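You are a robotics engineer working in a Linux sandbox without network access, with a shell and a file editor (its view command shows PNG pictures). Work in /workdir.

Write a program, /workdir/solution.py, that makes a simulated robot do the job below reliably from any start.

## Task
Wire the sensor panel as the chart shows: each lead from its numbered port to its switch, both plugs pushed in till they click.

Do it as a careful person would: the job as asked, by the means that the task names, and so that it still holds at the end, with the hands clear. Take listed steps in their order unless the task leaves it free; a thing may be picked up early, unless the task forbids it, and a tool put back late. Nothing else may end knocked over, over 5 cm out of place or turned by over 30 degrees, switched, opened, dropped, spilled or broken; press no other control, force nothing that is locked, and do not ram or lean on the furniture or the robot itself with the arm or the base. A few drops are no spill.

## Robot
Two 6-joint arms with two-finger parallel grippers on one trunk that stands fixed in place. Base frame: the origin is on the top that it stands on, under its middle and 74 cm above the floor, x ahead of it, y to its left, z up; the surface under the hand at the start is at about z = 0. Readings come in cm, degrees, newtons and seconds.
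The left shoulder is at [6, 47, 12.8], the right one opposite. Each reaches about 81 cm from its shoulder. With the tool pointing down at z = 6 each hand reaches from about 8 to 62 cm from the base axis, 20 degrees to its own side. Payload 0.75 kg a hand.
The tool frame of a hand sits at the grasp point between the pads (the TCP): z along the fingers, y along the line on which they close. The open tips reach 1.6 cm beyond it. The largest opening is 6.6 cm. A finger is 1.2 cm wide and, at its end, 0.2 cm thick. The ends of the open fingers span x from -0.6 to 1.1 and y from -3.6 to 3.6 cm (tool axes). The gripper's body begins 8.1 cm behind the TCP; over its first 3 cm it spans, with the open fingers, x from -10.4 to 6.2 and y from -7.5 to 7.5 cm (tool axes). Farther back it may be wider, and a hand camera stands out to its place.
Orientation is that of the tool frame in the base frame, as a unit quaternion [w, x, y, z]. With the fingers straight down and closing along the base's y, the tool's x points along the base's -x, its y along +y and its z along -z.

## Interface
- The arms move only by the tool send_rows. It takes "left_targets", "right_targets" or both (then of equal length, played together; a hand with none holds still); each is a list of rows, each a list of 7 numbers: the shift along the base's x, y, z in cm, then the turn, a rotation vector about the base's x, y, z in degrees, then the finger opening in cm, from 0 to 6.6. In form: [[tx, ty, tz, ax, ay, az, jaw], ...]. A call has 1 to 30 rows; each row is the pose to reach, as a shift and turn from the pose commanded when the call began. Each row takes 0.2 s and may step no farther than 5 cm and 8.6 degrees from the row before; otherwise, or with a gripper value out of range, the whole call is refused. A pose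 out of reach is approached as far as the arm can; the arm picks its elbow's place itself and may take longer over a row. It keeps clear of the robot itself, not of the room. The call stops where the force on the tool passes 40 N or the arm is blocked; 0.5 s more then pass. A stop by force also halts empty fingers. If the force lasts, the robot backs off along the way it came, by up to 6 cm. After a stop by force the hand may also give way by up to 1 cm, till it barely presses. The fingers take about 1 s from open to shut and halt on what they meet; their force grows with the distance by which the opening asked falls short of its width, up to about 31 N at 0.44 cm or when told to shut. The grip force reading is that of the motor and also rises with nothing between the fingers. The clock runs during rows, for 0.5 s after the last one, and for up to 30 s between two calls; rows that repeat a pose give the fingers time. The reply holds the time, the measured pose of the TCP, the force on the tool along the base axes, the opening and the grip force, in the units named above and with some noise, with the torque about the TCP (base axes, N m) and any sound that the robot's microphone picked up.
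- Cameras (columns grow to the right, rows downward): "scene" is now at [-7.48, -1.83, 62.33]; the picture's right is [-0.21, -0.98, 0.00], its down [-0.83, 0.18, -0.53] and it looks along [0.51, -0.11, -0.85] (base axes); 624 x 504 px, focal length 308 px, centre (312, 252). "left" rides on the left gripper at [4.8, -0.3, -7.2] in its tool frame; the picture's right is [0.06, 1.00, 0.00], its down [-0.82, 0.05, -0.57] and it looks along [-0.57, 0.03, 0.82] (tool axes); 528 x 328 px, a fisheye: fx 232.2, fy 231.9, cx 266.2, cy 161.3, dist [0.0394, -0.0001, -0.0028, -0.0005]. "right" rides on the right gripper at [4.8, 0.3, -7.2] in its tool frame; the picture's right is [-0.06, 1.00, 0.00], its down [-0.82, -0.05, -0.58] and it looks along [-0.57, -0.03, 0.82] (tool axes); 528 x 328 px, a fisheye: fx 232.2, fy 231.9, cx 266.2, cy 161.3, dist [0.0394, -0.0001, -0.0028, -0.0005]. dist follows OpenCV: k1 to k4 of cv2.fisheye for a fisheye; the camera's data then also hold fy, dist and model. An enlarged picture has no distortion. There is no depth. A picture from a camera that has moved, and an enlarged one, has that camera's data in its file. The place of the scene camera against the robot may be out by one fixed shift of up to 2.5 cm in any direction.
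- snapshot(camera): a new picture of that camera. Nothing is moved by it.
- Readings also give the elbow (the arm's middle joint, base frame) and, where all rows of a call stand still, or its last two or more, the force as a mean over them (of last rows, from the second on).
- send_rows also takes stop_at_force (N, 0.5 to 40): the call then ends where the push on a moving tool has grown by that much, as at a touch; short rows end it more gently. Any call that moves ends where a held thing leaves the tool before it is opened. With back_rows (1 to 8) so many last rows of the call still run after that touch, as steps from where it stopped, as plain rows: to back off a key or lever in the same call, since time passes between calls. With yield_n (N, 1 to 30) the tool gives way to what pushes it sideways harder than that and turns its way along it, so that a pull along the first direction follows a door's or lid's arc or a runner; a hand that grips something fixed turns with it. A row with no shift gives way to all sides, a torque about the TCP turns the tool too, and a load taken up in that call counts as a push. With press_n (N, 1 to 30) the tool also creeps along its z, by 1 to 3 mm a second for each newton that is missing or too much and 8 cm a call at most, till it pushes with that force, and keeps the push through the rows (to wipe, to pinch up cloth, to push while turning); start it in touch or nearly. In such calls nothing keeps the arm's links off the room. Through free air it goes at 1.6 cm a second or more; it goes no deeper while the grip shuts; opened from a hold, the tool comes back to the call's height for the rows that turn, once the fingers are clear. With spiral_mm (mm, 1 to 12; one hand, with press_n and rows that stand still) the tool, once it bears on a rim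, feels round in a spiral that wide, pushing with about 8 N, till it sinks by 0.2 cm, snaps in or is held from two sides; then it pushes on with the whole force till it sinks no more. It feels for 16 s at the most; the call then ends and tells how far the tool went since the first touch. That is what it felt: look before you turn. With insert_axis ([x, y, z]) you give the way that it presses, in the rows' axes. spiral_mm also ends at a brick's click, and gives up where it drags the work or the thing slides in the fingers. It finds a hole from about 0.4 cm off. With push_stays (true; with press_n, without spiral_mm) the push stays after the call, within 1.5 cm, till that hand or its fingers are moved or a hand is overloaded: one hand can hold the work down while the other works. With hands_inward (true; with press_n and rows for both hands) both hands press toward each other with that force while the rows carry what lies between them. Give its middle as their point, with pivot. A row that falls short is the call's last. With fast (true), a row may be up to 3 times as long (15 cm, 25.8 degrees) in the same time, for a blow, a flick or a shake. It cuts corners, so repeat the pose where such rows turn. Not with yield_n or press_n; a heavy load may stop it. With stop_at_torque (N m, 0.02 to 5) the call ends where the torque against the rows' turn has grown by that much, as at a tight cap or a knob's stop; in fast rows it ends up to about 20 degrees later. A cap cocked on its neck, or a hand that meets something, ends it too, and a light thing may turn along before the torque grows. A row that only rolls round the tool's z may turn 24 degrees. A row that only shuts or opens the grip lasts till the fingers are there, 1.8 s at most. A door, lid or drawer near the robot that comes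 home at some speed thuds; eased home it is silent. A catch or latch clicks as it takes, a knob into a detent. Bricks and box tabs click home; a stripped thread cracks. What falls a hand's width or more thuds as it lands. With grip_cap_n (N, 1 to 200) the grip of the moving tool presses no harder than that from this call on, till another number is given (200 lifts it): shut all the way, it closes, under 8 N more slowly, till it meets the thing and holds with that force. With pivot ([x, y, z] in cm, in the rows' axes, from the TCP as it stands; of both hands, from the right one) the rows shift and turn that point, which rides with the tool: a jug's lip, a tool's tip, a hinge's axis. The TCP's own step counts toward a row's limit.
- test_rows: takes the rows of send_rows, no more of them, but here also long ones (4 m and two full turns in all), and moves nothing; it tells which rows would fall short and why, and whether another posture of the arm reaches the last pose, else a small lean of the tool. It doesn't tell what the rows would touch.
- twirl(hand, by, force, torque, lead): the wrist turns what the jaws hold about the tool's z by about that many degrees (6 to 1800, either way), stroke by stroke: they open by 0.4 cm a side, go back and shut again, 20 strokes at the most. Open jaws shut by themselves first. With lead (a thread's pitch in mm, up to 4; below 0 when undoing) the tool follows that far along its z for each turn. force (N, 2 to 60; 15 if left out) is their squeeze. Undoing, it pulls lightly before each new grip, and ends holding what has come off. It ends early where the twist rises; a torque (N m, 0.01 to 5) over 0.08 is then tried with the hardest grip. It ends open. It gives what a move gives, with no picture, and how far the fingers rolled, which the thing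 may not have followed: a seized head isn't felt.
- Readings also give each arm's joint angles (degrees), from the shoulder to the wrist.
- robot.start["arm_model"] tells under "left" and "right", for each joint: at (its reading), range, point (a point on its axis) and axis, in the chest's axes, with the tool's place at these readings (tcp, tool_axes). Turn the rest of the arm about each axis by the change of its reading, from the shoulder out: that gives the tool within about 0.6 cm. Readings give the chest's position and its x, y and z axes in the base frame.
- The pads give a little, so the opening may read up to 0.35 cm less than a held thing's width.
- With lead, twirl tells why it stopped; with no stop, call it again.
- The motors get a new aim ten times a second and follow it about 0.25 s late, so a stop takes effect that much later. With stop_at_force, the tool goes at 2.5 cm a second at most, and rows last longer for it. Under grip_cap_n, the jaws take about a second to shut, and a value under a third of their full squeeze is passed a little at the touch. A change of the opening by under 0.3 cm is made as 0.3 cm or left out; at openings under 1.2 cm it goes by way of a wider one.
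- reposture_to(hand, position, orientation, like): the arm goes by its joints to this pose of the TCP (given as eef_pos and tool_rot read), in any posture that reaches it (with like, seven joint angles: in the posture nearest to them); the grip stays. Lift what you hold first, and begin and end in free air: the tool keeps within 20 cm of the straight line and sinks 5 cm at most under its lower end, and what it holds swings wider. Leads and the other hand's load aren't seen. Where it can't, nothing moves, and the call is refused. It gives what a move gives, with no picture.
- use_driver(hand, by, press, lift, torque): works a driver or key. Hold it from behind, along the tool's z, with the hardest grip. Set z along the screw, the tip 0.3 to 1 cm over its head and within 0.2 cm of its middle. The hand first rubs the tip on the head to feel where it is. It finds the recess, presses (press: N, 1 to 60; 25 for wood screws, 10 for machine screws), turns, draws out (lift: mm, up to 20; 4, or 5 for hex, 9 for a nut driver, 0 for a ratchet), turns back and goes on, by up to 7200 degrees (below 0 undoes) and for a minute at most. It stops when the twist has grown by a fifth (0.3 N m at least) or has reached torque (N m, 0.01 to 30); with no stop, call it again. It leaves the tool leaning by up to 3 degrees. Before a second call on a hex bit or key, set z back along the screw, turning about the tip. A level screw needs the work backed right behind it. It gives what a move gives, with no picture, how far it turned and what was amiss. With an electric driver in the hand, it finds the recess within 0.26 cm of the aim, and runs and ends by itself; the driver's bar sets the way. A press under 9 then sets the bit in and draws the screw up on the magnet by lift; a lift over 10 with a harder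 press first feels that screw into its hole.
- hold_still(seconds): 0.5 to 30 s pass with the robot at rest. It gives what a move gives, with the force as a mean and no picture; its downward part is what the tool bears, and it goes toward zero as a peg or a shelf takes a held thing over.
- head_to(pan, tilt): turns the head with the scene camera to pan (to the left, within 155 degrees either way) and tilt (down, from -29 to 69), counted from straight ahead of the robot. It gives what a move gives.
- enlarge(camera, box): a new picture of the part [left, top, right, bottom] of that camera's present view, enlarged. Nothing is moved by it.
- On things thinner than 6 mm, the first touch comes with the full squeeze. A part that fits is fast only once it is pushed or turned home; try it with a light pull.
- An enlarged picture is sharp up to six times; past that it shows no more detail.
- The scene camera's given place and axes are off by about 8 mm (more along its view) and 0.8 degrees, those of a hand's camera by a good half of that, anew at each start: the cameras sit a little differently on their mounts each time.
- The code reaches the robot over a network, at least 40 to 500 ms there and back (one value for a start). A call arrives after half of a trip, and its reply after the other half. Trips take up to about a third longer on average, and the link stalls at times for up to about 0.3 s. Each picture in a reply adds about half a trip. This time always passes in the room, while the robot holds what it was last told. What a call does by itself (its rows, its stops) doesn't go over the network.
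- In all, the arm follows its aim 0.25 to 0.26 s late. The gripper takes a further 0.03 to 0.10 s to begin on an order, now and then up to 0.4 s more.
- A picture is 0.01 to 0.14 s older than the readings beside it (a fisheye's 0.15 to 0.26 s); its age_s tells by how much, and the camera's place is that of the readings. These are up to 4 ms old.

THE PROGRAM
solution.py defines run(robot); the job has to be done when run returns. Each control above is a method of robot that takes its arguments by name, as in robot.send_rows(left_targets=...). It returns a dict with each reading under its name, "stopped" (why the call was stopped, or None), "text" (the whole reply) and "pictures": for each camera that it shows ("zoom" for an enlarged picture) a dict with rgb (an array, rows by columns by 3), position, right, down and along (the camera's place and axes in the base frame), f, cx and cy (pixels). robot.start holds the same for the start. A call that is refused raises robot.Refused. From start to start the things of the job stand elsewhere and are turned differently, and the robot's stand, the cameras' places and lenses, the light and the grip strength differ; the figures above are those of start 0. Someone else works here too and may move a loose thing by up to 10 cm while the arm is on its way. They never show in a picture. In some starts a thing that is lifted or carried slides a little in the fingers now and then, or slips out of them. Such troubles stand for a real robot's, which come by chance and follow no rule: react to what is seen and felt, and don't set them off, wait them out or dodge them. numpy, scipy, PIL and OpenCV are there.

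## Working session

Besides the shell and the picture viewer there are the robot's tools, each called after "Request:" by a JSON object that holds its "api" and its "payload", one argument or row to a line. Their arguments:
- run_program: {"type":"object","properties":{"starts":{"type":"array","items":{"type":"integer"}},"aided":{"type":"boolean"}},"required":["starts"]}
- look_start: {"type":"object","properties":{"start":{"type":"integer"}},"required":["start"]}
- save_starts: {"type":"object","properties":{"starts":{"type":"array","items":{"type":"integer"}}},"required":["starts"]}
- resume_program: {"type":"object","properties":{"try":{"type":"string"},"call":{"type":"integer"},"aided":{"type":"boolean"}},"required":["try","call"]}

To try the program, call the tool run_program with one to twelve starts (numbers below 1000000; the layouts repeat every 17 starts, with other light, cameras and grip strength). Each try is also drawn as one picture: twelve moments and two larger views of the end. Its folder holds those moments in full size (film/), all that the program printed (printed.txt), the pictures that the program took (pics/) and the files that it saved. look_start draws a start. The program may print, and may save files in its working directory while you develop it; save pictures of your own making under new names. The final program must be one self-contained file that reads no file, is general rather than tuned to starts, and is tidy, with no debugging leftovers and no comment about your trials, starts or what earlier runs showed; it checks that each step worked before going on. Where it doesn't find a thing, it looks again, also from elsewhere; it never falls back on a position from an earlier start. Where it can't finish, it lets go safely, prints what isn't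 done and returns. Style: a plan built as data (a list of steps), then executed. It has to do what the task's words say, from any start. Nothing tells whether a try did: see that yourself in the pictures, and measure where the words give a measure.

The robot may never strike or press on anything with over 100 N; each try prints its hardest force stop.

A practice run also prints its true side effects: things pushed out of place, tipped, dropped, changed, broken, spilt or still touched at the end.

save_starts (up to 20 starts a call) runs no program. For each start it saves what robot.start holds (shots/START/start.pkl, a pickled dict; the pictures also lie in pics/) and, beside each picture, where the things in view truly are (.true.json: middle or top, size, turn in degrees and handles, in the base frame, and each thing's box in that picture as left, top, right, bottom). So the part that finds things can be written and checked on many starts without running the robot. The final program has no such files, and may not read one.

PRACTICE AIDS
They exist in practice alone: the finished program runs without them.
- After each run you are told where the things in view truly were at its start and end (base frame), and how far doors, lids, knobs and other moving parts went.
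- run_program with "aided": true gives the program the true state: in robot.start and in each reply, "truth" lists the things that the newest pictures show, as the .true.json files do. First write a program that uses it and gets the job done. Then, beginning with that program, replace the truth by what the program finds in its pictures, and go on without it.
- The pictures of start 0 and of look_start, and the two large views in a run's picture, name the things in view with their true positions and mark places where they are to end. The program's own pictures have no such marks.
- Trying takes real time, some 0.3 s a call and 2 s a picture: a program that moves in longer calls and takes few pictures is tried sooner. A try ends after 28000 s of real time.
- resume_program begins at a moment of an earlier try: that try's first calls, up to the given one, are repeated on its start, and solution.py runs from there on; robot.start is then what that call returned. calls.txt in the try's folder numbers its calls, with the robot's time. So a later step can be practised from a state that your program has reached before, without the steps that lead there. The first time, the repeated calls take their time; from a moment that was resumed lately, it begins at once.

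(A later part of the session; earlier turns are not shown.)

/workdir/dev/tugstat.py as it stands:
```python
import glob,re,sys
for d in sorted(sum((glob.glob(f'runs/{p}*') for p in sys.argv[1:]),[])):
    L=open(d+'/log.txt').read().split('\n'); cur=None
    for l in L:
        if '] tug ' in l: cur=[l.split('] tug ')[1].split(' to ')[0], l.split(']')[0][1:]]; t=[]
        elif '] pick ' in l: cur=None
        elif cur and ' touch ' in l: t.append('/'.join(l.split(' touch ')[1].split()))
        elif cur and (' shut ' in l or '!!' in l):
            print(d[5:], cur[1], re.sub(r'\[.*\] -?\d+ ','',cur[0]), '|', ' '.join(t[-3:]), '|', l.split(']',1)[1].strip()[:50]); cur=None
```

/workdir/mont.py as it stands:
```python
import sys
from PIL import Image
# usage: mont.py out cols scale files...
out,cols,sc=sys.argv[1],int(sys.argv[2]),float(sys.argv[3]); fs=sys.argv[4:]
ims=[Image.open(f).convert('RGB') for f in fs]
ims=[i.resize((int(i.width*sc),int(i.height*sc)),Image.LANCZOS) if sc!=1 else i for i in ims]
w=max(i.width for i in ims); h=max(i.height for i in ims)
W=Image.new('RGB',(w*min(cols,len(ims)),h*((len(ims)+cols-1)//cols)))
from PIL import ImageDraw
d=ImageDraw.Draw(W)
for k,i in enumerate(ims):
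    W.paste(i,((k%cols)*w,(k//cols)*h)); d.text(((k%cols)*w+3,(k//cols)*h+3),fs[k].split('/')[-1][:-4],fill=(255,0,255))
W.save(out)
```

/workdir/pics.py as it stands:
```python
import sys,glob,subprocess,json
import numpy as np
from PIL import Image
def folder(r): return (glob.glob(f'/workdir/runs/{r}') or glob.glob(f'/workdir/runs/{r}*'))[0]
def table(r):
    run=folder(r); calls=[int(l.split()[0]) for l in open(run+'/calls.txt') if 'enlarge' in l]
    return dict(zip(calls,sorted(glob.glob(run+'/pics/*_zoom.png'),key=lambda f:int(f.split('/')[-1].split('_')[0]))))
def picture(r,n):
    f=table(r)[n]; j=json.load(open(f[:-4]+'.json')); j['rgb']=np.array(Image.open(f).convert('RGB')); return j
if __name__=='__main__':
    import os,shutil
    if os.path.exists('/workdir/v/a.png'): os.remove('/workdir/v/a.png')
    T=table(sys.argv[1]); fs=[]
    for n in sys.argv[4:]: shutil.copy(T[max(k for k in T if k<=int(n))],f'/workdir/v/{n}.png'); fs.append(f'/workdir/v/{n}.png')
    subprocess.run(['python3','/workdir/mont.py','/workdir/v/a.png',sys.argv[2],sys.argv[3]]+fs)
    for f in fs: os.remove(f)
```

```bash
cd /workdir; awk -F'[][]' '$2>=20 && $2<=166' runs/044_start85/log.txt | grep -E "==|!!|pick|tug|lay|survey|insert|\*\*|draw" | grep -v "heard: snap" | cut -c1-290; awk -F'[][]' '$2>=433 && $2<=445' runs/044_start85/log.txt | cut -c1-290 | head -20; sed -n 120,166p runs/044_start85/calls.txt | tr '\n' ';'; ls runs/044_start85/film; python3 pics.py 044_start85 2 1 125 126 162 163
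```

```text
[20] == measure_panel 0
[30] == survey 0
[32] survey {'o': [(31, -22, -94, 0.96), (30, 25, 89, 0.96)], 'y': [(13, 17, 85, 0.99), (8, -29, -96, 0.98)], 'g': [(33, -38, -92, 0.98), (35, 8, 79, 0.97)], 'b': [(18, -24, -91, 0.99), (20, 23, 88, 0.99)], 'p': [(23, -43, -95, 0.98), (26, 4, 86, 0.98)]}
[32] == plug_in green 7 0
[34] survey {'o': [(30, 25, 91, 0.97), (31, -22, -94, 0.96)], 'y': [(13, 17, 85, 0.99), (8, -29, -96, 0.98)], 'g': [(33, -38, -91, 0.98), (35, 8, 79, 0.97)], 'b': [(18, -24, -91, 0.99), (20, 23, 88, 0.99)], 'p': [(23, -43, -95, 0.98), (26, 4, 85, 0.97)]}
[35] pick green right 20 28 15 4.8 gap 5.6
[47] insert green 7 right 0
[74] == plug_in green 3 0
[78] survey {'o': [(22, 23, 98, 0.98), (29, -23, -79, 0.9)], 'y': [(12, 17, 85, 0.99), (7, -29, -93, 0.98)], 'g': [(15, 10, 101, 0.99)], 'b': [(20, 23, 87, 1.0), (18, -24, -92, 0.99)], 'p': [(18, -43, -103, 0.99), (24, 4, 97, 0.77)]}
[79] pick green right 0 28 0 0.2 gap 24.0
[90] insert green 3 right 0
[113] == plug_in orange 1 0
[118] survey {'o': [(22, 23, 98, 0.98), (29, -23, -81, 0.97)], 'y': [(12, 17, 85, 0.99), (7, -29, -93, 0.98)], 'b': [(20, 23, 88, 1.0), (18, -24, -91, 0.99)], 'p': [(18, -43, -103, 0.99), (24, 4, 98, 0.77)]}
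[119] pick orange left -10 28 0 2.6 gap 16.5
[130] insert orange 1 left 0
[161] == plug_in orange 2 0
[166] survey {'o': [(5, -15, -88, 0.99)], 'y': [(7, -32, -78, 0.99), (-11, 10, 125, 0.71)], 'b': [(20, 23, 90, 0.99), (18, -24, -91, 0.99)], 'p': [(18, -43, -103, 0.98), (24, 4, 86, 0.98)]}
[433]   seat 1:-0.07(0.00) 2:-0.08(0.00) 3:-0.05(0.00) 5:-0.05(0.01) 6:-0.08(0.00) 7:-0.07(0.04) 8:-0.05(-0.01) 9:-0.08(-0.04) set()
[433] survey {'y': [(7, -32, -76, 0.99), (-11, 10, 125, 0.72)]}
[434]    ** ["left hand would fall short: row 21, 22, 23 (row 21: the arm would meet the robot's body; short by 1.3 cm and 2.0 degrees; another posture of the arm reaches the last pose)"]
[435] pick yellow left -10 22 -8 1.5 gap 49.7
[438]    ** ["left hand out of reach, approached as far as the arm can: row 3 (row 3: the arm would meet the robot's body; short by 1.3 cm and 2.0 degrees)"]
[438] !! the left arm fell short
[439]    ** ["left hand out of reach, approached as far as the arm can: row 1 (row 1: the arm would meet the robot's body; short by 2.4 cm and 4.0 degrees)"]
[439] !! the left arm fell short
[440]    ** ["left hand out of reach, approached as far as the arm can: row 1 (row 1: the arm would meet the robot's body; short by 2.5 cm and 4.0 degrees)"]
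[440] !! the left arm fell short
[441]    ** ["left hand out of reach, approached as far as the arm can: row 1 (row 1: the arm would meet the robot's body; short by 2.4 cm and 4.0 degrees)"]
[441] !! the left arm fell short
[442]    ** ["left hand out of reach, approached as far as the arm can: row 1 (row 1: the arm would meet the robot's body; short by 2.4 cm and 4.0 degrees)"]
[442] !! the left arm fell short
[442] == plug_in yellow 0 1
[443]    ** ["left hand out of reach, approached as far as the arm can: row 1 (row 1: the arm would meet the robot's body; short by 2.5 cm and 4.0 degrees)"]
[443] !! the left arm fell short
[444]    ** ["left hand out of reach, approached as far as the arm can: row 1 (row 1: the arm would meet the robot's body; short by 2.5 cm and 4.0 degrees)"]
[444] !! the left arm fell short
[445]    ** ["left hand out of reach, approached as far as the arm can: row 1 (row 1: the arm would meet the robot's body; short by 2.4 cm and 4.0 degrees)"]
120 198.6 s send_rows;121 200.1 s send_rows;122 200.4 s enlarge;123 200.9 s test_rows;124 203.2 s send_rows;125 203.4 s enlarge;126 205.7 s send_rows;127 207.4 s send_rows;128 208.6 s send_rows;129 210.9 s send_rows;130 211.1 s enlarge;131 211.6 s test_rows;132 213.9 s send_rows;133 220.7 s send_rows;134 224.3 s send_rows;135 231.1 s send_rows;136 233.2 s send_rows;137 235.2 s send_rows;138 235.4 s enlarge;139 237.9 s send_rows;140 238.2 s enlarge;141 240.7 s send_rows;142 240.9 s enlarge;143 243.1 s send_rows;144 243.4 s enlarge;145 245.5 s send_rows;146 245.8 s enlarge;147 248.0 s send_rows;148 248.3 s enlarge;149 250.5 s send_rows;150 250.7 s enlarge;151 252.5 s send_rows;152 253.8 s send_rows;153 255.2 s send_rows;154 256.6 s send_rows;155 257.9 s send_rows;156 259.3 s send_rows;157 260.7 s send_rows;158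 262.2 s send_rows;159 264.2 s send_rows;160 265.8 s send_rows;161 267.3 s send_rows;162 271.5 s send_rows;163 271.7 s enlarge;164 272.1 s enlarge;165 272.5 s enlarge;166 273.2 s enlarge;00_0s.png
01_34s.png
02_72s.png
03_115s.png
04_164s.png
05_238s.png
06_374s.png
07_519s.png
08_680s.png
09_795s.png
10_929s.png
11_1047s.png
```

View /workdir/v/a.png

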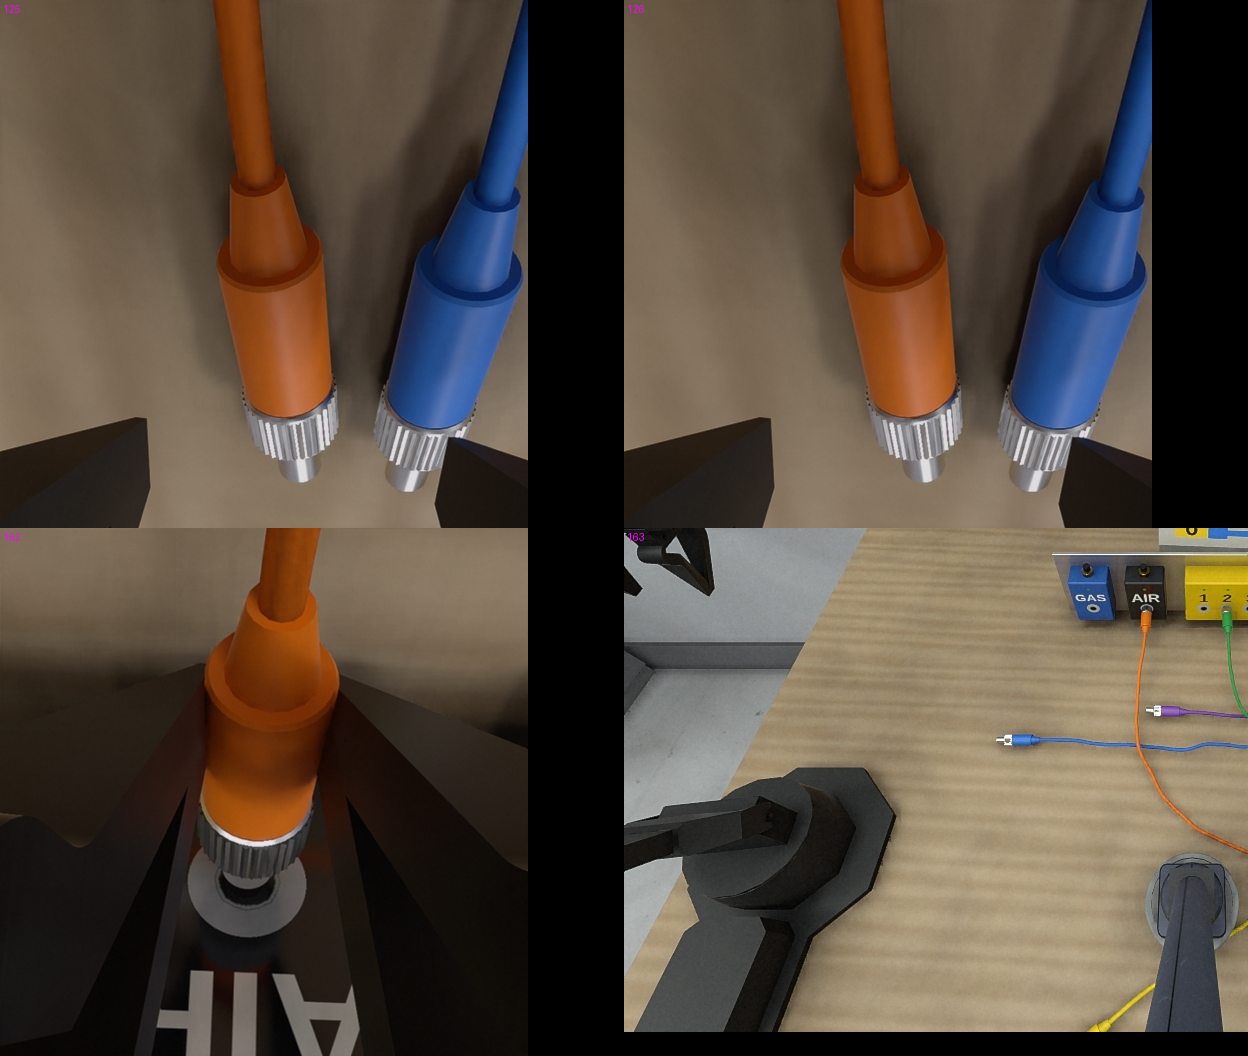

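```bash
cd /workdir; python3 pics.py 044_start85 2 1 115 116 163 164; cp v/a.png v/b.png; python3 mont.py v/a.png 2 1 runs/044_start85/film/04_164s.png runs/044_start85/film/05_238s.png runs/044_start85/film/06_374s.png; awk -F'[][]' '$2>=130 && $2<=163' runs/044_start85/log.txt | grep -v "socket " | cut -c1-150
```

```text
[130]    held [-1.07  0.08  1.6 ] [-0.88 -0.01  0.48] 0.71 w 1.29
[130] insert orange 1 left 0
[137]    place [ 0.13 -0.14 -0.01] [-0.03  0.16 -0.31] sag [-0.2   0.59 -1.54 -0.32  0.84 -0.38]
[138]    held [-0.95 -0.    1.62] [-0.88  0.    0.47] 0.81 w 1.29
[139]    place [-0.05 -0.11  0.03] [-0.16  0.29  0.51] sag [-0.19  0.51 -1.32 -0.09  0.65 -0.3 ]
[140]    held [-0.95 -0.03  1.61] [-0.88 -0.    0.47] 0.82 w 1.29
[140]    ring [39.2   7.6   4.92] 0.7 -1.4 0.87 miss 2.27 [0.02 0.02 0.77]
[141]    place [ 0.05 -0.05  0.18] [-0.41 -0.08 -0.06] sag [-0.22  0.64 -1.36 -0.06  0.79 -0.32]
[142]    held [-0.93  0.    1.6 ] [-0.88  0.    0.47] 0.8 w 1.29
[142]    ring [39.16  7.59  4.99] 0.7 -1.4 0.81 miss 0.84 [-0.    0.01 -0.11]
[143]    place [-0.09 -0.   -0.1 ] [0.25 0.51 0.1 ] sag [-0.24  0.53 -1.21  0.24  0.57 -0.54]
[144]    held [-0.93  0.    1.61] [-0.88 -0.    0.47] 0.82 w 1.29
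[144]    ring [39.2   7.57  4.98] 0.7 -1.4 0.81 miss 0.54 [ 0.   -0.02  0.14]
[145]    place [-0.06 -0.05 -0.16] [-0.27 -0.22 -0.14] sag [-0.18  0.54 -1.43  0.05  0.9  -0.29]
[146]    held [-1.01 -0.13  1.56] [-0.88 -0.    0.47] 0.82 w 1.29
[146]    ring [39.23  7.52  5.03] 0.7 -1.4 0.81 miss 0.33 [0.   0.13 0.12]
[147]    place [-0.12  0.03  0.1 ] [ 0.28  0.15 -0.01] sag [-0.12  0.58 -1.36  0.14  0.65 -0.4 ]
[148]    held [-0.96  0.02  1.65] [-0.88 -0.    0.47] 0.81 w 1.29
[148]    ring [39.23  7.59  4.97] 0.7 -1.4 0.7 miss 0.42 [ 0.   -0.11 -0.05]
[149]    place [-0.04 -0.01 -0.04] [-0.13 -0.22 -0.22] sag [-0.08  0.64 -1.54 -0.01  0.86 -0.29]
[150]    held [-0.91 -0.    1.63] [-0.88  0.    0.47] 0.8 w 1.29
[150]    ring [39.21  7.57  4.96] 0.7 -1.4 0.81 miss 0.37 [0.   0.03 0.03]
[152]    push 2 [ 0.14 -0.04  0.01] [ 0.2  -0.08 -0.15] False
[153]    push 4 [ 0.27 -0.03  0.01] [ 0.2  -0.11 -0.14] False
[154]    push 6 [ 0.55 -0.02  0.01] [ 0.2  -0.33 -0.15] False
[155]    push 8 [ 0.65 -0.04 -0.02] [ 0.25 -0.33 -0.37] False
[156]    push 10 [ 0.7  -0.04 -0.02] [ 0.31 -0.33 -0.59] False
[157]    ** ['heard: snap']
[157]    push 12 [ 1.15 -0.02  0.01] [ 0.2  -0.44 -0.62] True
[161] == plug_in orange 2 0
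```

View /workdir/v/a.png

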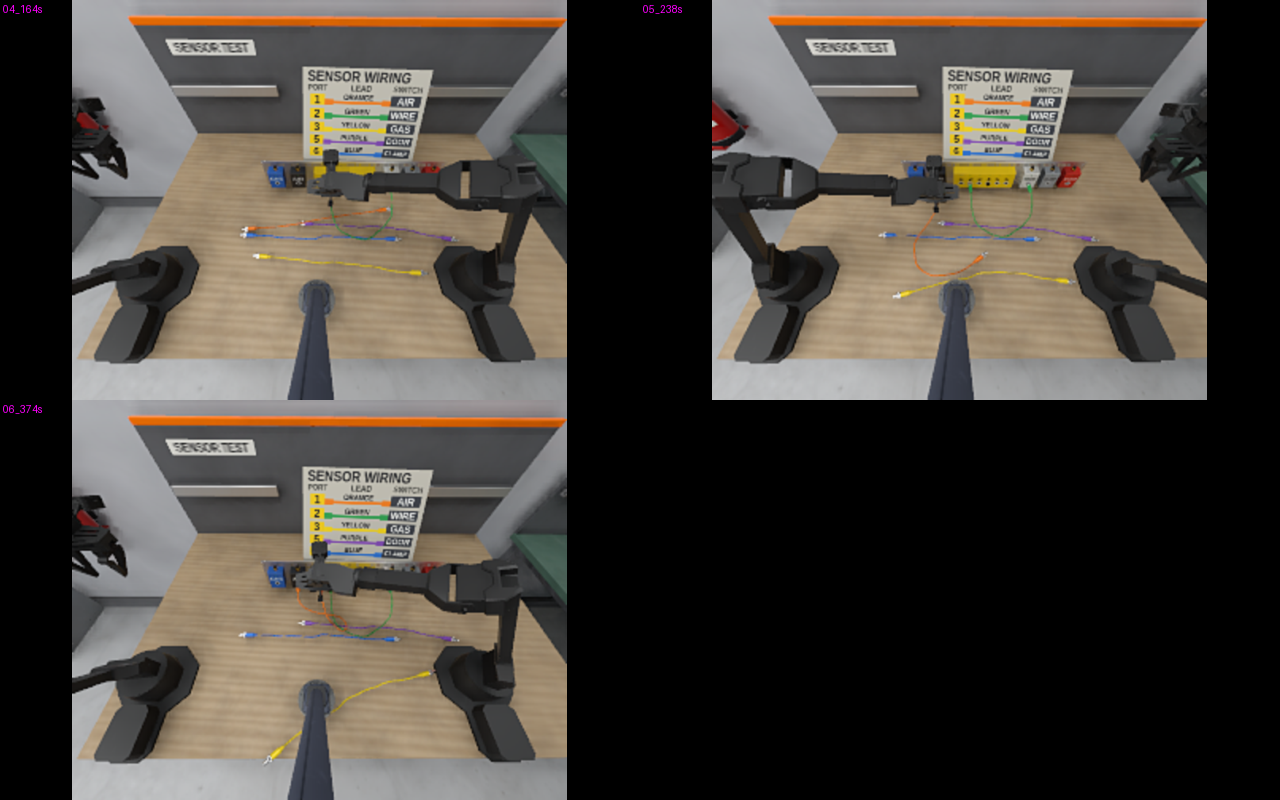

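```bash
cd /workdir; cat src/dev.py; awk -F'[][]' '$2>=30' runs/044_start77/log.txt | grep -E "==|!!|pick|tug|lay|survey|insert|\*\*|draw|seat .*\{[0-9]" | grep -v "heard: snap" | cut -c1-200 | awk -F'[][]' '$2<=720' | grep -v "== plug_in" | sed 's/, 0\.[0-9]*)/)/g; s/, 1\.0)/)/g' | head -90
```

```text
import pickle, glob, json
np.set_printoptions(precision=2,suppress=True,linewidth=200)
def draw(view,pts,col=(255,0,255),im=None,k=1):
    if im is None: im=cv2.resize(view.rgb,None,fx=k,fy=k,interpolation=cv2.INTER_CUBIC)
    for p in np.reshape(pts,(-1,2)): cv2.circle(im,tuple(np.round(((p+.5)*k-.5)*8).astype(int).tolist()),10,col,-1,cv2.LINE_AA,3)
    return im
def save(n,im): cv2.imwrite(n,np.ascontiguousarray(im[...,::-1]))
LAST=[]
def note(*a): LAST.append(a)
[30] == survey 0
[32] survey {'o': [(14, 32, 95), (18, -14, -84)], 'y': [(9, -18, -90), (9, 29, 91)], 'g': [(20, 30, 101), (27, -17, -78)], 'b': [(13, 11, 98), (20, -36, -81, 0.9
[34] survey {'o': [(14, 32, 95), (18, -14, -84)], 'y': [(9, -18, -90), (9, 29, 91)], 'g': [(20, 30, 101), (27, -17, -78)], 'b': [(13, 11, 98), (20, -36, -81, 0.
[35] pick purple right 0 35 0 1.0 gap 13.7
[46] insert purple 9 right 0
[76] survey {'o': [(18, -14, -85), (14, 33, 95)], 'y': [(9, -18, -90), (9, 29, 91)], 'g': [(22, -14, -90), (24, 33, 89)], 'b': [(14, 11, 97), (20, -35, -77, 0.8
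[77] pick purple right 10 22 0 2.5 gap 13.6
[88] insert purple 5 right 0
[120] survey {'o': [(14, 33, 95), (19, -14, -84)], 'y': [(9, -18, -90), (9, 29, 92)], 'g': [(21, -14, -93), (24, 33, 90)], 'b': [(14, 11, 97), (20, -35, -76, 0
[121] pick green right 10 28 0 1.7 gap 11.8
[132] insert green 7 right 0
[166] survey {'o': [(14, 32, 97), (18, -14, -83)], 'y': [(7, -17, -97), (10, 29, 90)], 'g': [(19, -7, 33)], 'b': [(14, 11, 98), (20, -35, -76)]}
[167] pick green right 0 28 0 1.2 gap 14.0
[178] !! another lead came up with the green plug
[189] survey {'o': [(15, 33, 94), (18, -14, -78)], 'y': [(6, -17, -97), (10, 29, 92)], 'g': [(19, -6, 34)], 'b': [(14, 11, 96), (20, -35, -77)]}
[190] pick green left 0 22 -8 3.2 gap 14.5
[201] lay [20.06  2.91  2.37] 60
[211] survey {'o': [(15, 33, 94), (18, -14, -79)], 'y': [(6, -17, -97), (10, 29, 93)], 'g': [(20, 4, 43)], 'b': [(14, 11, 96), (20, -35, -76)]}
[212] pick green left 0 28 0 0.1 gap 13.3
[223] insert green 3 left 0
[250] survey {'o': [(15, 34, 92), (19, -13, -70)], 'y': [(6, -17, -98), (10, 29, 91)], 'b': [(14, 11, 96), (20, -35, -77)]}
[251] pick blue right 0 28 0 0.0 gap 12.8
[262] insert blue 8 right 0
[293] survey {'o': [(15, 34, 92), (20, -12, -73)], 'y': [(3, -17, -104), (10, 29, 91)], 'b': [(18, 1, 44)]}
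[294] pick blue right 0 28 0 5.7 gap 15.2
[305] insert blue 6 right 0
[337]   seat 3:0.09(0.13) 5:0.10(0.17) 6:-0.06(0.00) 7:-0.06(0.01) 8:-0.07(0.00) 9:-0.06(0.03) {5}
[337] survey {'o': [(15, 35, 91), (21, -12, -75)], 'y': [(3, -17, -104), (10, 29, 92)]}
[338] pick orange left 0 28 0 1.2 gap 12.7
[347]    draw out
[350] lay [18.22 -2.84  1.64] -90
[356]    ** ['heard: pop', 'stopped in row 5 (left hand): the force on the tool passed its limit at 61 N (the readings are from after the stop); the commanded pose is now the measured one']
[356] !! stopped in row 5 (left hand): the force on the tool passed its limit at 61 N (the readings are from after the stop); the commanded pose is now the measured one
[357]    ** ['heard: pop', 'stopped in row 3 (left hand): the force on the tool passed its limit at 53 N (the readings are from after the stop); the commanded pose is now the measured one']
[357] !! stopped in row 3 (left hand): the force on the tool passed its limit at 53 N (the readings are from after the stop); the commanded pose is now the measured one
[362]   seat 3:0.09(0.14) 5:0.19(0.26) 6:0.56(0.62) 7:-0.07(0.00) {5, 6}
[362] survey {'o': [(14, 40, 71), (25, -3, -61)], 'y': [(3, -17, -104), (10, 29, 92)], 'b': [(20, -34, -59)], 'p': [(8, -34, -148)]}
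[363] pick orange left 0 22 0 4.4 gap 8.5
[366] !! another lead lies across the orange plug
[374] survey {'o': [(14, 39, 71), (25, -3, -64)], 'y': [(3, -17, -103), (10, 29, 91)], 'b': [(20, -34, -64)], 'p': [(8, -34, -146)]}
[390] tug orange [21.27  2.77  0.7 ] -61 left 0 28 0 gap 11.9 to [12.92  7.14  2.64]
[409] survey {'o': [(20, 1, -28), (15, 40, 64)], 'y': [(4, -17, -97), (8, 30, 72)], 'b': [(20, -34, -64)], 'p': [(8, -34, -146)]}
[410] pick orange right 0 28 0 0.0 gap 12.9
[421] insert orange 2 right 8
[452] survey {'o': [(26, 49, 82)], 'y': [(4, -17, -93), (7, 30, 83)], 'b': [(20, -35, -66)], 'p': [(8, -34, -146)]}
[453] pick orange left 10 28 8 1.2 gap 7.2
[456] !! the orange plug isn't where it was
[464] survey {'y': [(7, 30, 83), (4, -17, -93)], 'b': [(21, -35, -65)], 'p': [(8, -34, -146)]}
[473] tug orange [29.8 30.2  0.7] 35 left -10 35 0 gap 3.3 to [12.75 26.88  2.62]
[497] survey {'o': [(16, 45, 88)], 'y': [(4, -17, -92), (7, 30, 83)], 'b': [(21, -35, -65)], 'p': [(8, -34, -146)]}
[517]    ** ["left hand would fall short: row 26 (row 26: the arm would meet the robot's body; short by 7.1 cm and 0.0 degrees; no clear posture reaches the last pose from here)"]
[517] tug orange [14.5  30.05  0.7 ] 67 left 0 28 0 gap 18.6 to [16.94  6.85  2.64]
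[542]   seat 2:-0.04(0.00) 3:0.10(0.15) 5:0.20(0.27) 6:0.56(0.61) 7:-0.08(-0.01) {5, 6}
[542] survey {'o': [(16, 36, 71)], 'y': [(8, 30, 87), (3, -17, -91)], 'b': [(20, -35, -65)], 'p': [(8, -34, -147)]}
[546]   seat 2:-0.04(0.00) 3:0.10(0.14) 5:0.20(0.27) 6:0.56(0.62) 7:-0.08(-0.01) {5, 6}
[546] survey {'o': [(13, 37, 85)], 'y': [(8, 30, 87), (3, -17, -91)], 'b': [(20, -35, -65)], 'p': [(8, -34, -147)]}
[547] pick yellow left -20 35 8 3.1 gap 25.4
[558] insert yellow 0 left 0
[589]   seat 0:-0.10(0.00) 2:-0.04(0.00) 3:0.10(0.14) 5:0.21(0.27) 6:0.56(0.62) 7:-0.08(-0.01) {3, 5, 6}
[589] survey {'o': [(13, 37, 84)], 'y': [(15, -3, -48)], 'b': [(21, -35, -64)], 'p': [(8, -34, -147)]}
[590] pick yellow left 0 22 0 1.4 gap 18.7
[601] insert yellow 4 left 0
[628] == survey 0
[634]   seat 0:-0.09(0.01) 2:-0.05(-0.00) 3:0.15(0.19) 4:-0.02(0.00) 5:0.21(0.28) 6:0.56(0.62) 7:-0.08(-0.01) {3, 5, 6}
[634] survey {'o': [(13, 37, 84)], 'b': [(21, -35, -64)], 'p': [(8, -34, -146)]}
[639]   seat 0:-0.09(0.01) 2:-0.05(-0.00) 3:0.15(0.20) 4:-0.02(-0.00) 5:0.21(0.28) 6:0.56(0.62) 7:-0.08(-0.01) {3, 5, 6}
[639] survey {'o': [(13, 37, 84)], 'b': [(21, -35, -64)], 'p': [(8, -34, -145)]}
[639] !! the green plug can't be taken in its socket
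[644]   seat 0:-0.09(0.01) 2:-0.04(0.01) 3:0.15(0.19) 4:-0.02(0.01) 5:0.21(0.27) 6:0.56(0.62) 7:-0.07(-0.01) {3, 5, 6}
[644] survey {'o': [(13, 37, 84)], 'b': [(21, -35, -65)], 'p': [(8, -34, -146)]}
[644] !! the green plug can't be taken in its socket
[649]   seat 0:-0.09(0.01) 2:-0.04(0.00) 3:0.15(0.20) 4:-0.02(0.00) 5:0.21(0.28) 6:0.57(0.62) 7:-0.06(0.01) {3, 5, 6}
[649] survey {'o': [(13, 37, 85)], 'b': [(21, -35, -64)], 'p': [(8, -34, -145)]}
[649] !! the green plug can't be taken in its socket
[656] survey {'o': [(13, 37, 85)], 'b': [(21, -35, -64)], 'p': [(8, -34, -146)]}
[656] !! the green plug can't be taken in its socket
[661] survey {'o': [(13, 37, 85)], 'b': [(21, -35, -64)], 'p': [(8, -34, -146)]}
[661] !! the green plug can't be taken in its socket
[666] survey {'o': [(13, 37, 85)], 'b': [(21, -35, -64)], 'p': [(8, -34, -146)]}
[666] !! the green plug can't be taken in its socket
[673] survey {'o': [(13, 37, 85)], 'b': [(21, -35, -64)], 'p': [(8, -34, -145)]}
[673] !! the green plug can't be taken in its socket
[678] survey {'o': [(13, 37, 83)], 'b': [(21, -35, -64)], 'p': [(8, -34, -146)]}
[678] !! the green plug can't be taken in its socket
[685]   seat 0:-0.09(0.01) 2:-0.04(0.01) 3:0.15(0.20) 4:-0.03(-0.00) 5:0.20(0.27) 6:0.56(0.61) 7:-0.08(-0.01) {3, 5, 6}
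[685] survey {'o': [(13, 37, 83)], 'b': [(21, -35, -65)], 'p': [(8, -34, -146)]}
[686] pick blue right -10 28 0 0.4 gap 12.7
[697] insert blue 8 right 0
```

View /workdir/runs/044_start77/film.png

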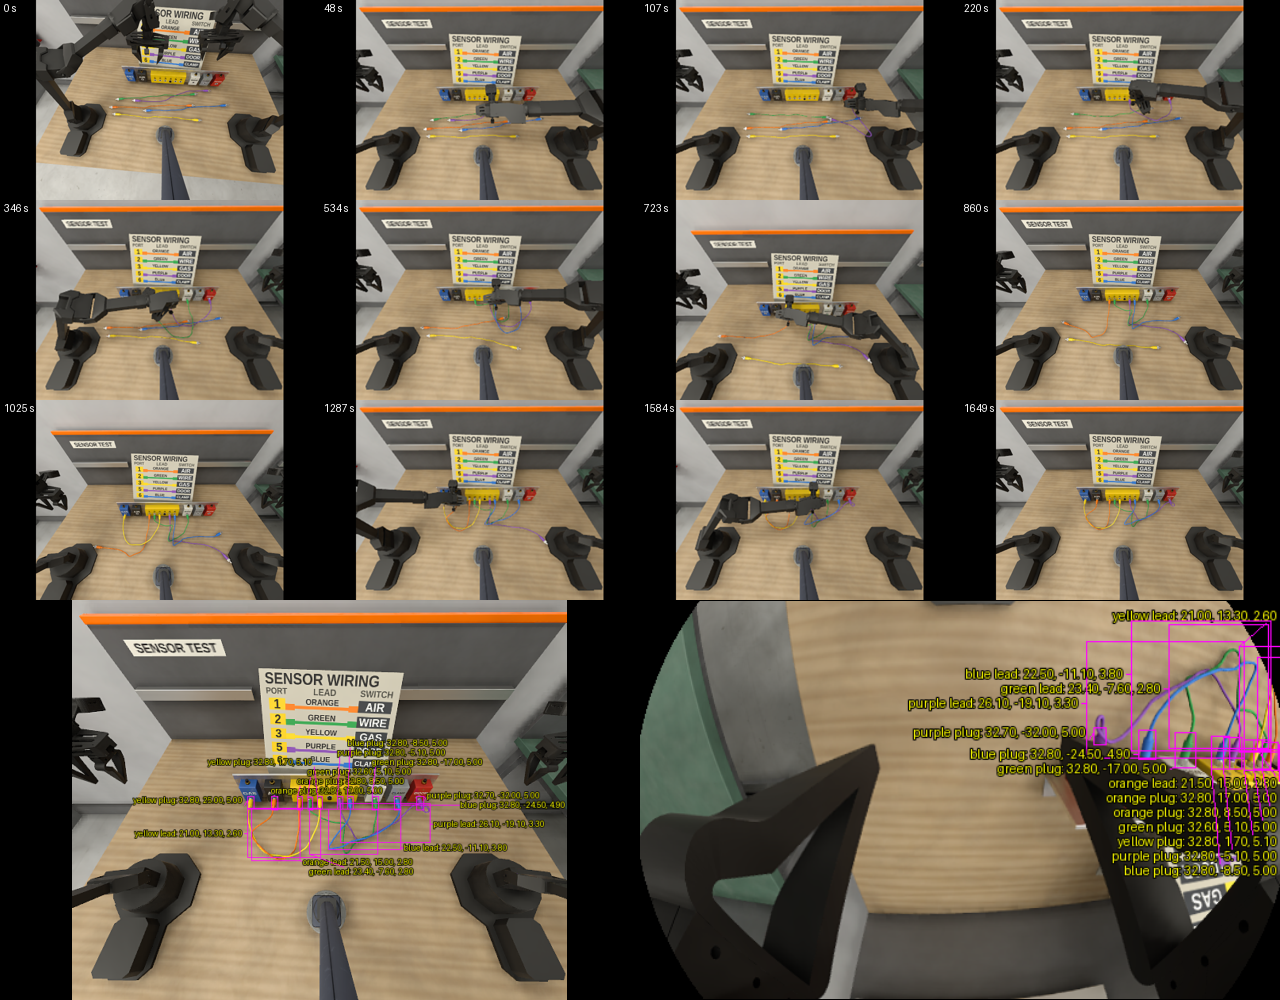

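```bash
cd /workdir; awk -F'[][]' '$2>=337 && $2<=362' runs/044_start77/log.txt | cut -c1-150; sed -n 338,362p runs/044_start77/calls.txt | tr '\n' ';'; python3 pics.py 044_start77 3 0.8 334 341 344 350 360 361
```

```text
[337]   seat 3:0.09(0.13) 5:0.10(0.17) 6:-0.06(0.00) 7:-0.06(0.01) 8:-0.07(0.00) 9:-0.06(0.03) {5}
[337] survey {'o': [(15, 35, 91, 0.98), (21, -12, -75, 0.98)], 'y': [(3, -17, -104, 0.99), (10, 29, 92, 0.99)]}
[338] pick orange left 0 28 0 1.2 gap 12.7
[341]    seen [ 21.53 -13.85   1.54] -73 2 1.0 0.86 shift [ 0.6  -0.67  0.  ]
[343]    place [-0.29  0.04 -0.38] [0.01 0.45 0.13] sag [-0.06 -0.07 -1.94  1.55  0.59 -0.91]
[344]    seen [ 21.56 -13.78   1.51] -73 2 0.86
[344]    hold [ 0.  -1.3  2.7]
[345]    place [0.04 0.02 0.16] [-0.29 -0.21  0.04] sag [-0.06  0.07 -2.1   1.43  0.77 -0.82]
[346]    down [-0.04  0.12  0.12] z 2.52
[347]    shut 1.29 [-0.06  0.1   0.1 ]
[347]    crossed 11.0 [np.float32(0.0), np.float32(0.0)]
[347]    draw out
[350]    held [-0.38 -0.03  1.09] [-0.73 -0.04  0.69] 0.33 w 1.29
[350] lay [18.22 -2.84  1.64] -90
[355] == plug_in orange 1 1
[356]    ** ['heard: pop', 'stopped in row 5 (left hand): the force on the tool passed its limit at 61 N (the readings are from after the stop); the c
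[356] !! stopped in row 5 (left hand): the force on the tool passed its limit at 61 N (the readings are from after the stop); the commanded pose is no
[357]    ** ['heard: pop', 'stopped in row 3 (left hand): the force on the tool passed its limit at 53 N (the readings are from after the stop); the c
[357] !! stopped in row 3 (left hand): the force on the tool passed its limit at 53 N (the readings are from after the stop); the commanded pose is no
[358] == plug_in orange 1 2
[362]   seat 3:0.09(0.14) 5:0.19(0.26) 6:0.56(0.62) 7:-0.07(0.00) {5, 6}
[362] survey {'o': [(14, 40, 71, 0.98), (25, -3, -61, 0.86)], 'y': [(3, -17, -104, 0.99), (10, 29, 92, 0.98)], 'b': [(20, -34, -59, 0.99)], 'p': [(8, 
338 557.6 s test_rows;339 563.5 s send_rows;340 565.1 s send_rows;341 565.4 s enlarge;342 565.9 s test_rows;343 568.4 s send_rows;344 568.6 s enlarge;345 571.0 s send_rows;346 572.8 s send_rows;347 574.0 s send_rows;348 575.9 s send_rows;349 577.9 s send_rows;350 578.2 s enlarge;351 581.1 s send_rows;352 583.4 s send_rows;353 585.5 s send_rows;354 591.3 s send_rows;355 593.5 s send_rows;356 595.2 s send_rows;357 596.5 s send_rows;358 601.2 s send_rows;359 601.5 s enlarge;360 601.9 s enlarge;361 602.3 s enlarge;362 603.2 s enlarge;
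```

View /workdir/v/a.png

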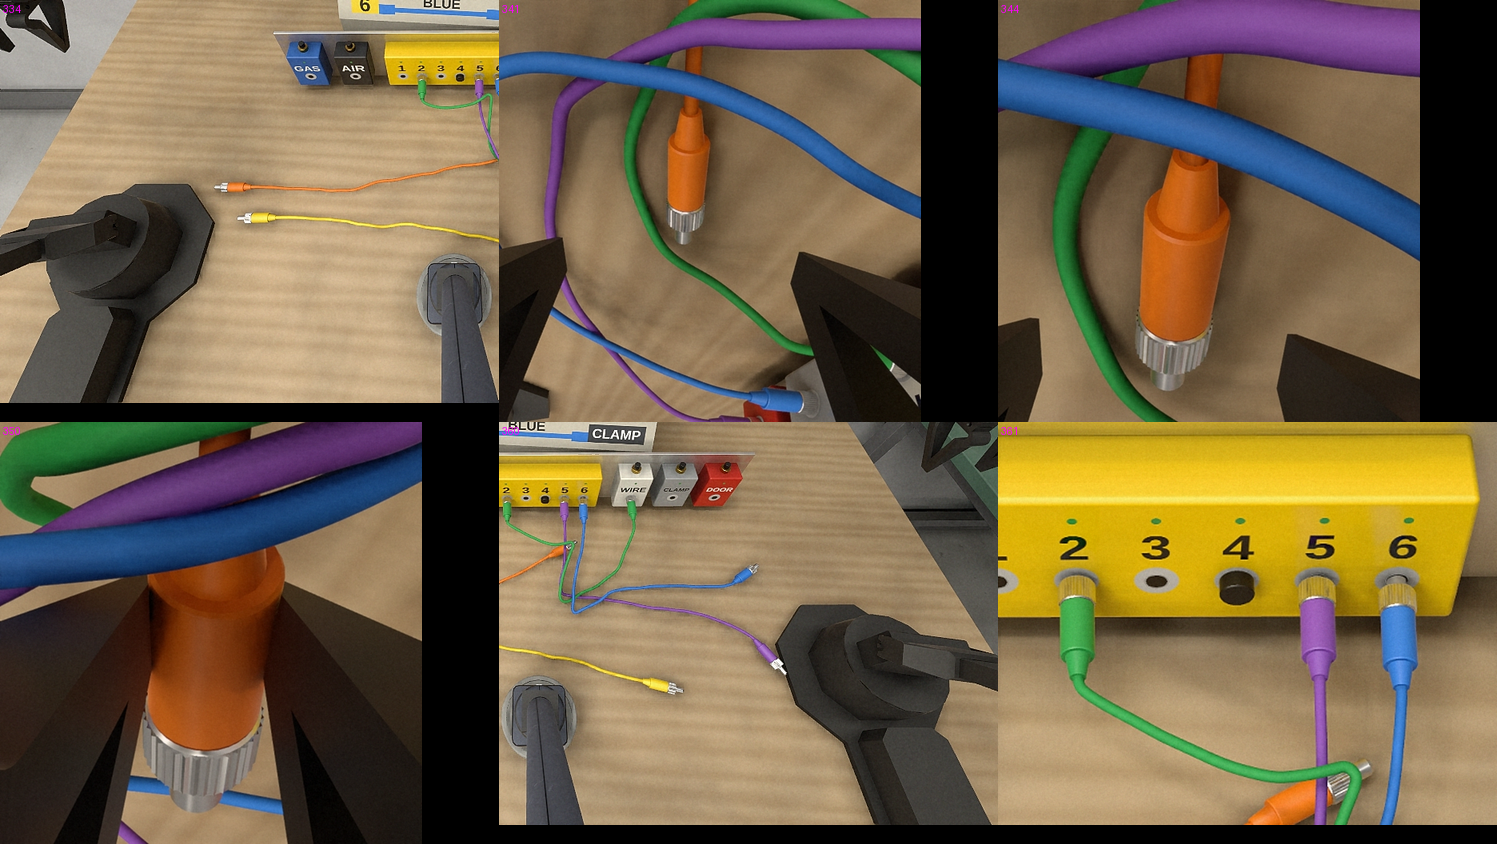

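```bash
cd /workdir; awk -F'[][]' '$2>=34 && $2<=135' runs/044_start84/log.txt | grep -E "tug|pick|touch|shut|down|!!|cord|hold" | cut -c1-130; python3 dev/tugstat.py 044 | grep -v " 0 gap" | cut -c1-170
```

```text
[41] tug orange [39.6 33.4  0.7] -94 left 20 35 8 gap 3.4 to [26.76 35.3   2.72]
[46]    cord [ 2.64 -0.16  0.  ] [ 2.36 -0.15  0.  ]
[46]    hold [ 0.   -1.3   2.52]
[49]    touch 0.2 0.34 13.1
[50]    touch 0.4 0.53 18.6
[52]    touch 0.47 0.51 27.7
[53] !! stopped in row 1 (left hand): the force on the tool passed its limit at 52 N (the readings are from after the stop); the c
[60] pick orange left -32 28 -15 6.8 gap 5.7
[66]    hold [ 0.   -1.3   3.76]
[68]    down [-0.5   0.11  0.4 ] z 1.73
[69] !! stopped in row 1 (left hand): the force on the tool passed its limit at 40 N (the readings are from after the stop); the c
[76] pick orange left 20 28 15 8.2 gap 5.7
[82]    hold [ 0.99 -1.3   2.66]
[84]    down [-0.16 -0.1   0.43] z 2.5
[85]    shut 1.47 [ 0.09 -0.04  0.32]
[86] !! the fingers didn't close on the orange plug alone
[93] pick orange left -20 28 -8 8.7 gap 6.7
[99]    hold [ 0.   -1.3   3.26]
[101]    down [-0.02  0.02  0.25] z 1.56
[102]    shut 1.29 [-0.21  0.13  0.07]
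044_start72 50 orange left -32 35 -15 gap 4.1 | 0.6/0.41/4.0 0.8/0.61/7.7 0.98/0.58/10.8 | shut 0.0 [ 0.05 -0.25  0.41]
044_start82 54 green right -10 28 -15 gap 6.5 | 0.4/0.1/5.2 0.6/0.3/7.9 0.69/0.29/9.4 | shut 0.0 [-0.14  0.05  0.44]
044_start84 41 orange left 20 35 8 gap 3.4 | 0.2/0.34/13.1 0.4/0.53/18.6 0.47/0.51/27.7 | !! stopped in row 1 (left hand): the force on the 
044_start85 172 orange right 0 22 8 gap 33.5 | 0.2/0.08/7.3 0.4/0.27/15.9 0.44/0.29/13.8 | shut 0.34 [0.71 0.02 0.61]
```

```bash
cd /workdir; cat > solution.py <<'EOF'
import numpy as np
def short(t): return [l[:230] for l in t.split('\n') if 'short' in l or 'reach' in l or 'left_eef' in l or 'left_joint' in l or 'left_tool' in l]
def run(robot):
    print(short(robot.start['text']))
    for d in ([0,0,0],[0,0,.5],[0,0,2],[0,0,4],[0,0,-1],[0,2,0],[0,2,2],[-2,0,0],[-2,2,2],[2,0,0],[0,-2,0]):
        print(d, [l[:150] for l in short(robot.test_rows(left_targets=[d+[0,0,0,6.6]])['text'])])
    try:
        r=robot.reposture_to(hand='left',position=[24,49,27],orientation=[0,0,1,0],like=[0,-20,0,100,0,95,0])
        print(short(r['text']), r['stopped'])
    except robot.Refused as e: print('refused',e)
EOF
```

```text
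(no output)
```

Request:
{"api": "resume_program", "payload": {
  "try": "044_start85",
  "call": 438,
  "aided": true
}}

```text
start 85: the program ran to its end; ended at 707 s after 12 calls; force stops 0; side effects: none; picture: runs/045_start85/film.png
truly, at the start (base frame, cm): orange lead middle [31.7, 1.1, 0.4]; orange plug middle [31.0, 25.5, 0.7], turned 3.0 degrees; orange plug middle [31.8, -23.3, 0.7], turned 173.0 degrees; green lead middle [33.5, -15.9, 0.4]; green plug middle [35.5, 8.3, 0.7], turned 167.0 degrees; green plug middle [33.7, -40.3, 0.7], turned 1.0 degrees; yellow lead middle [11.3, -6.5, 0.3]; yellow plug middle [14.0, 17.8, 0.7], turned -3.0 degrees; yellow plug middle [8.3, -30.9, 0.7], turned 170.0 degrees; purple lead middle [25.6, -20.5, 0.3]; purple plug middle [27.1, 3.9, 0.7], turned 0.0 degrees; purple plug middle [23.8, -45.0, 0.7], turned 173.0 degrees; blue lead middle [19.4, -1.1, 0.3]; blue plug middle [20.3, 23.4, 0.7], turned 175.0 degrees; blue plug middle [18.8, -25.6, 0.7], turned 2.0 degrees; wiring chart middle [57.8, -16.0, 17.3], turned -93.0 degrees
truly, at the end (base frame, cm): orange lead middle [28.1, -2.8, 3.1]; orange plug middle [37.8, 7.0, 5.0], turned 90.0 degrees; orange plug middle [37.8, -1.5, 5.0], turned 90.0 degrees; green lead middle [26.1, -15.5, 2.0]; green plug middle [37.8, -4.9, 5.0], turned 87.0 degrees; green plug middle [37.8, -27.0, 5.0], turned 91.0 degrees; yellow lead middle [-0.2, -10.6, 0.3]; yellow plug middle [-12.2, 10.6, 0.8], turned 133.0 degrees; yellow plug middle [7.5, -33.7, 0.8], turned 104.0 degrees; purple lead middle [26.8, -29.5, 3.0]; purple plug middle [37.8, -42.0, 4.9], turned -57.0 degrees; purple plug middle [37.8, -15.1, 5.0], turned -85.0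 degrees; blue lead middle [25.2, -26.6, 2.7]; blue plug middle [37.8, -18.5, 5.1], turned -92.0 degrees; blue plug middle [37.8, -34.5, 4.9], turned -99.0 degrees
['left_eef_pos: [-11.14, 10.19, 9.38]', 'left_tool_rot: [-0.175, 0.833, -0.512, -0.114]', 'left_joint angles: [110.6, 28.1, 0.0, 79.1, 8.9, 95.2, -133.5]', "left hand out of reach, approached as far as the arm can: row 3 (row 3: the arm would meet the robot's body; short by 1.3 cm and 2.0 degrees)"]
[0, 0, 0] ['every row is in reach']
[0, 0, 0.5] ["left hand would fall short: row 1 (row 1: the arm would meet the robot's body; short by 0.4 cm and 0.0 degrees; no clear posture reaches the last pose"]
[0, 0, 2] ["left hand would fall short: row 1 (row 1: the arm would meet the robot's body; short by 2.0 cm and 0.0 degrees; no clear posture reaches the last pose"]
[0, 0, 4] ["left hand would fall short: row 1 (row 1: the arm would meet the robot's body; short by 4.0 cm and 0.0 degrees; no clear posture reaches the last pose"]
[0, 0, -1] ['every row is in reach']
[0, 2, 0] ['every row is in reach']
[0, 2, 2] ['every row is in reach']
[-2, 0, 0] ['every row is in reach']
[-2, 2, 2] ['every row is in reach']
[2, 0, 0] ["left hand would fall short: row 1 (row 1: the arm would meet the robot's body; short by 2.0 cm and 0.0 degrees; no clear posture reaches the last pose"]
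[0, -2, 0] ["left hand would fall short: row 1 (row 1: the arm would meet the robot's body; short by 2.0 cm and 0.0 degrees; no clear posture reaches the last pose"]
['left_eef_pos: [24.22, 49.01, 26.82]', 'left_tool_rot: [-0.006, 0.003, 1.0, 0.001]', 'left_joint angles: [-6.1, -32.2, 0.0, 111.8, -0.2, 101.1, -6.6]'] None
```

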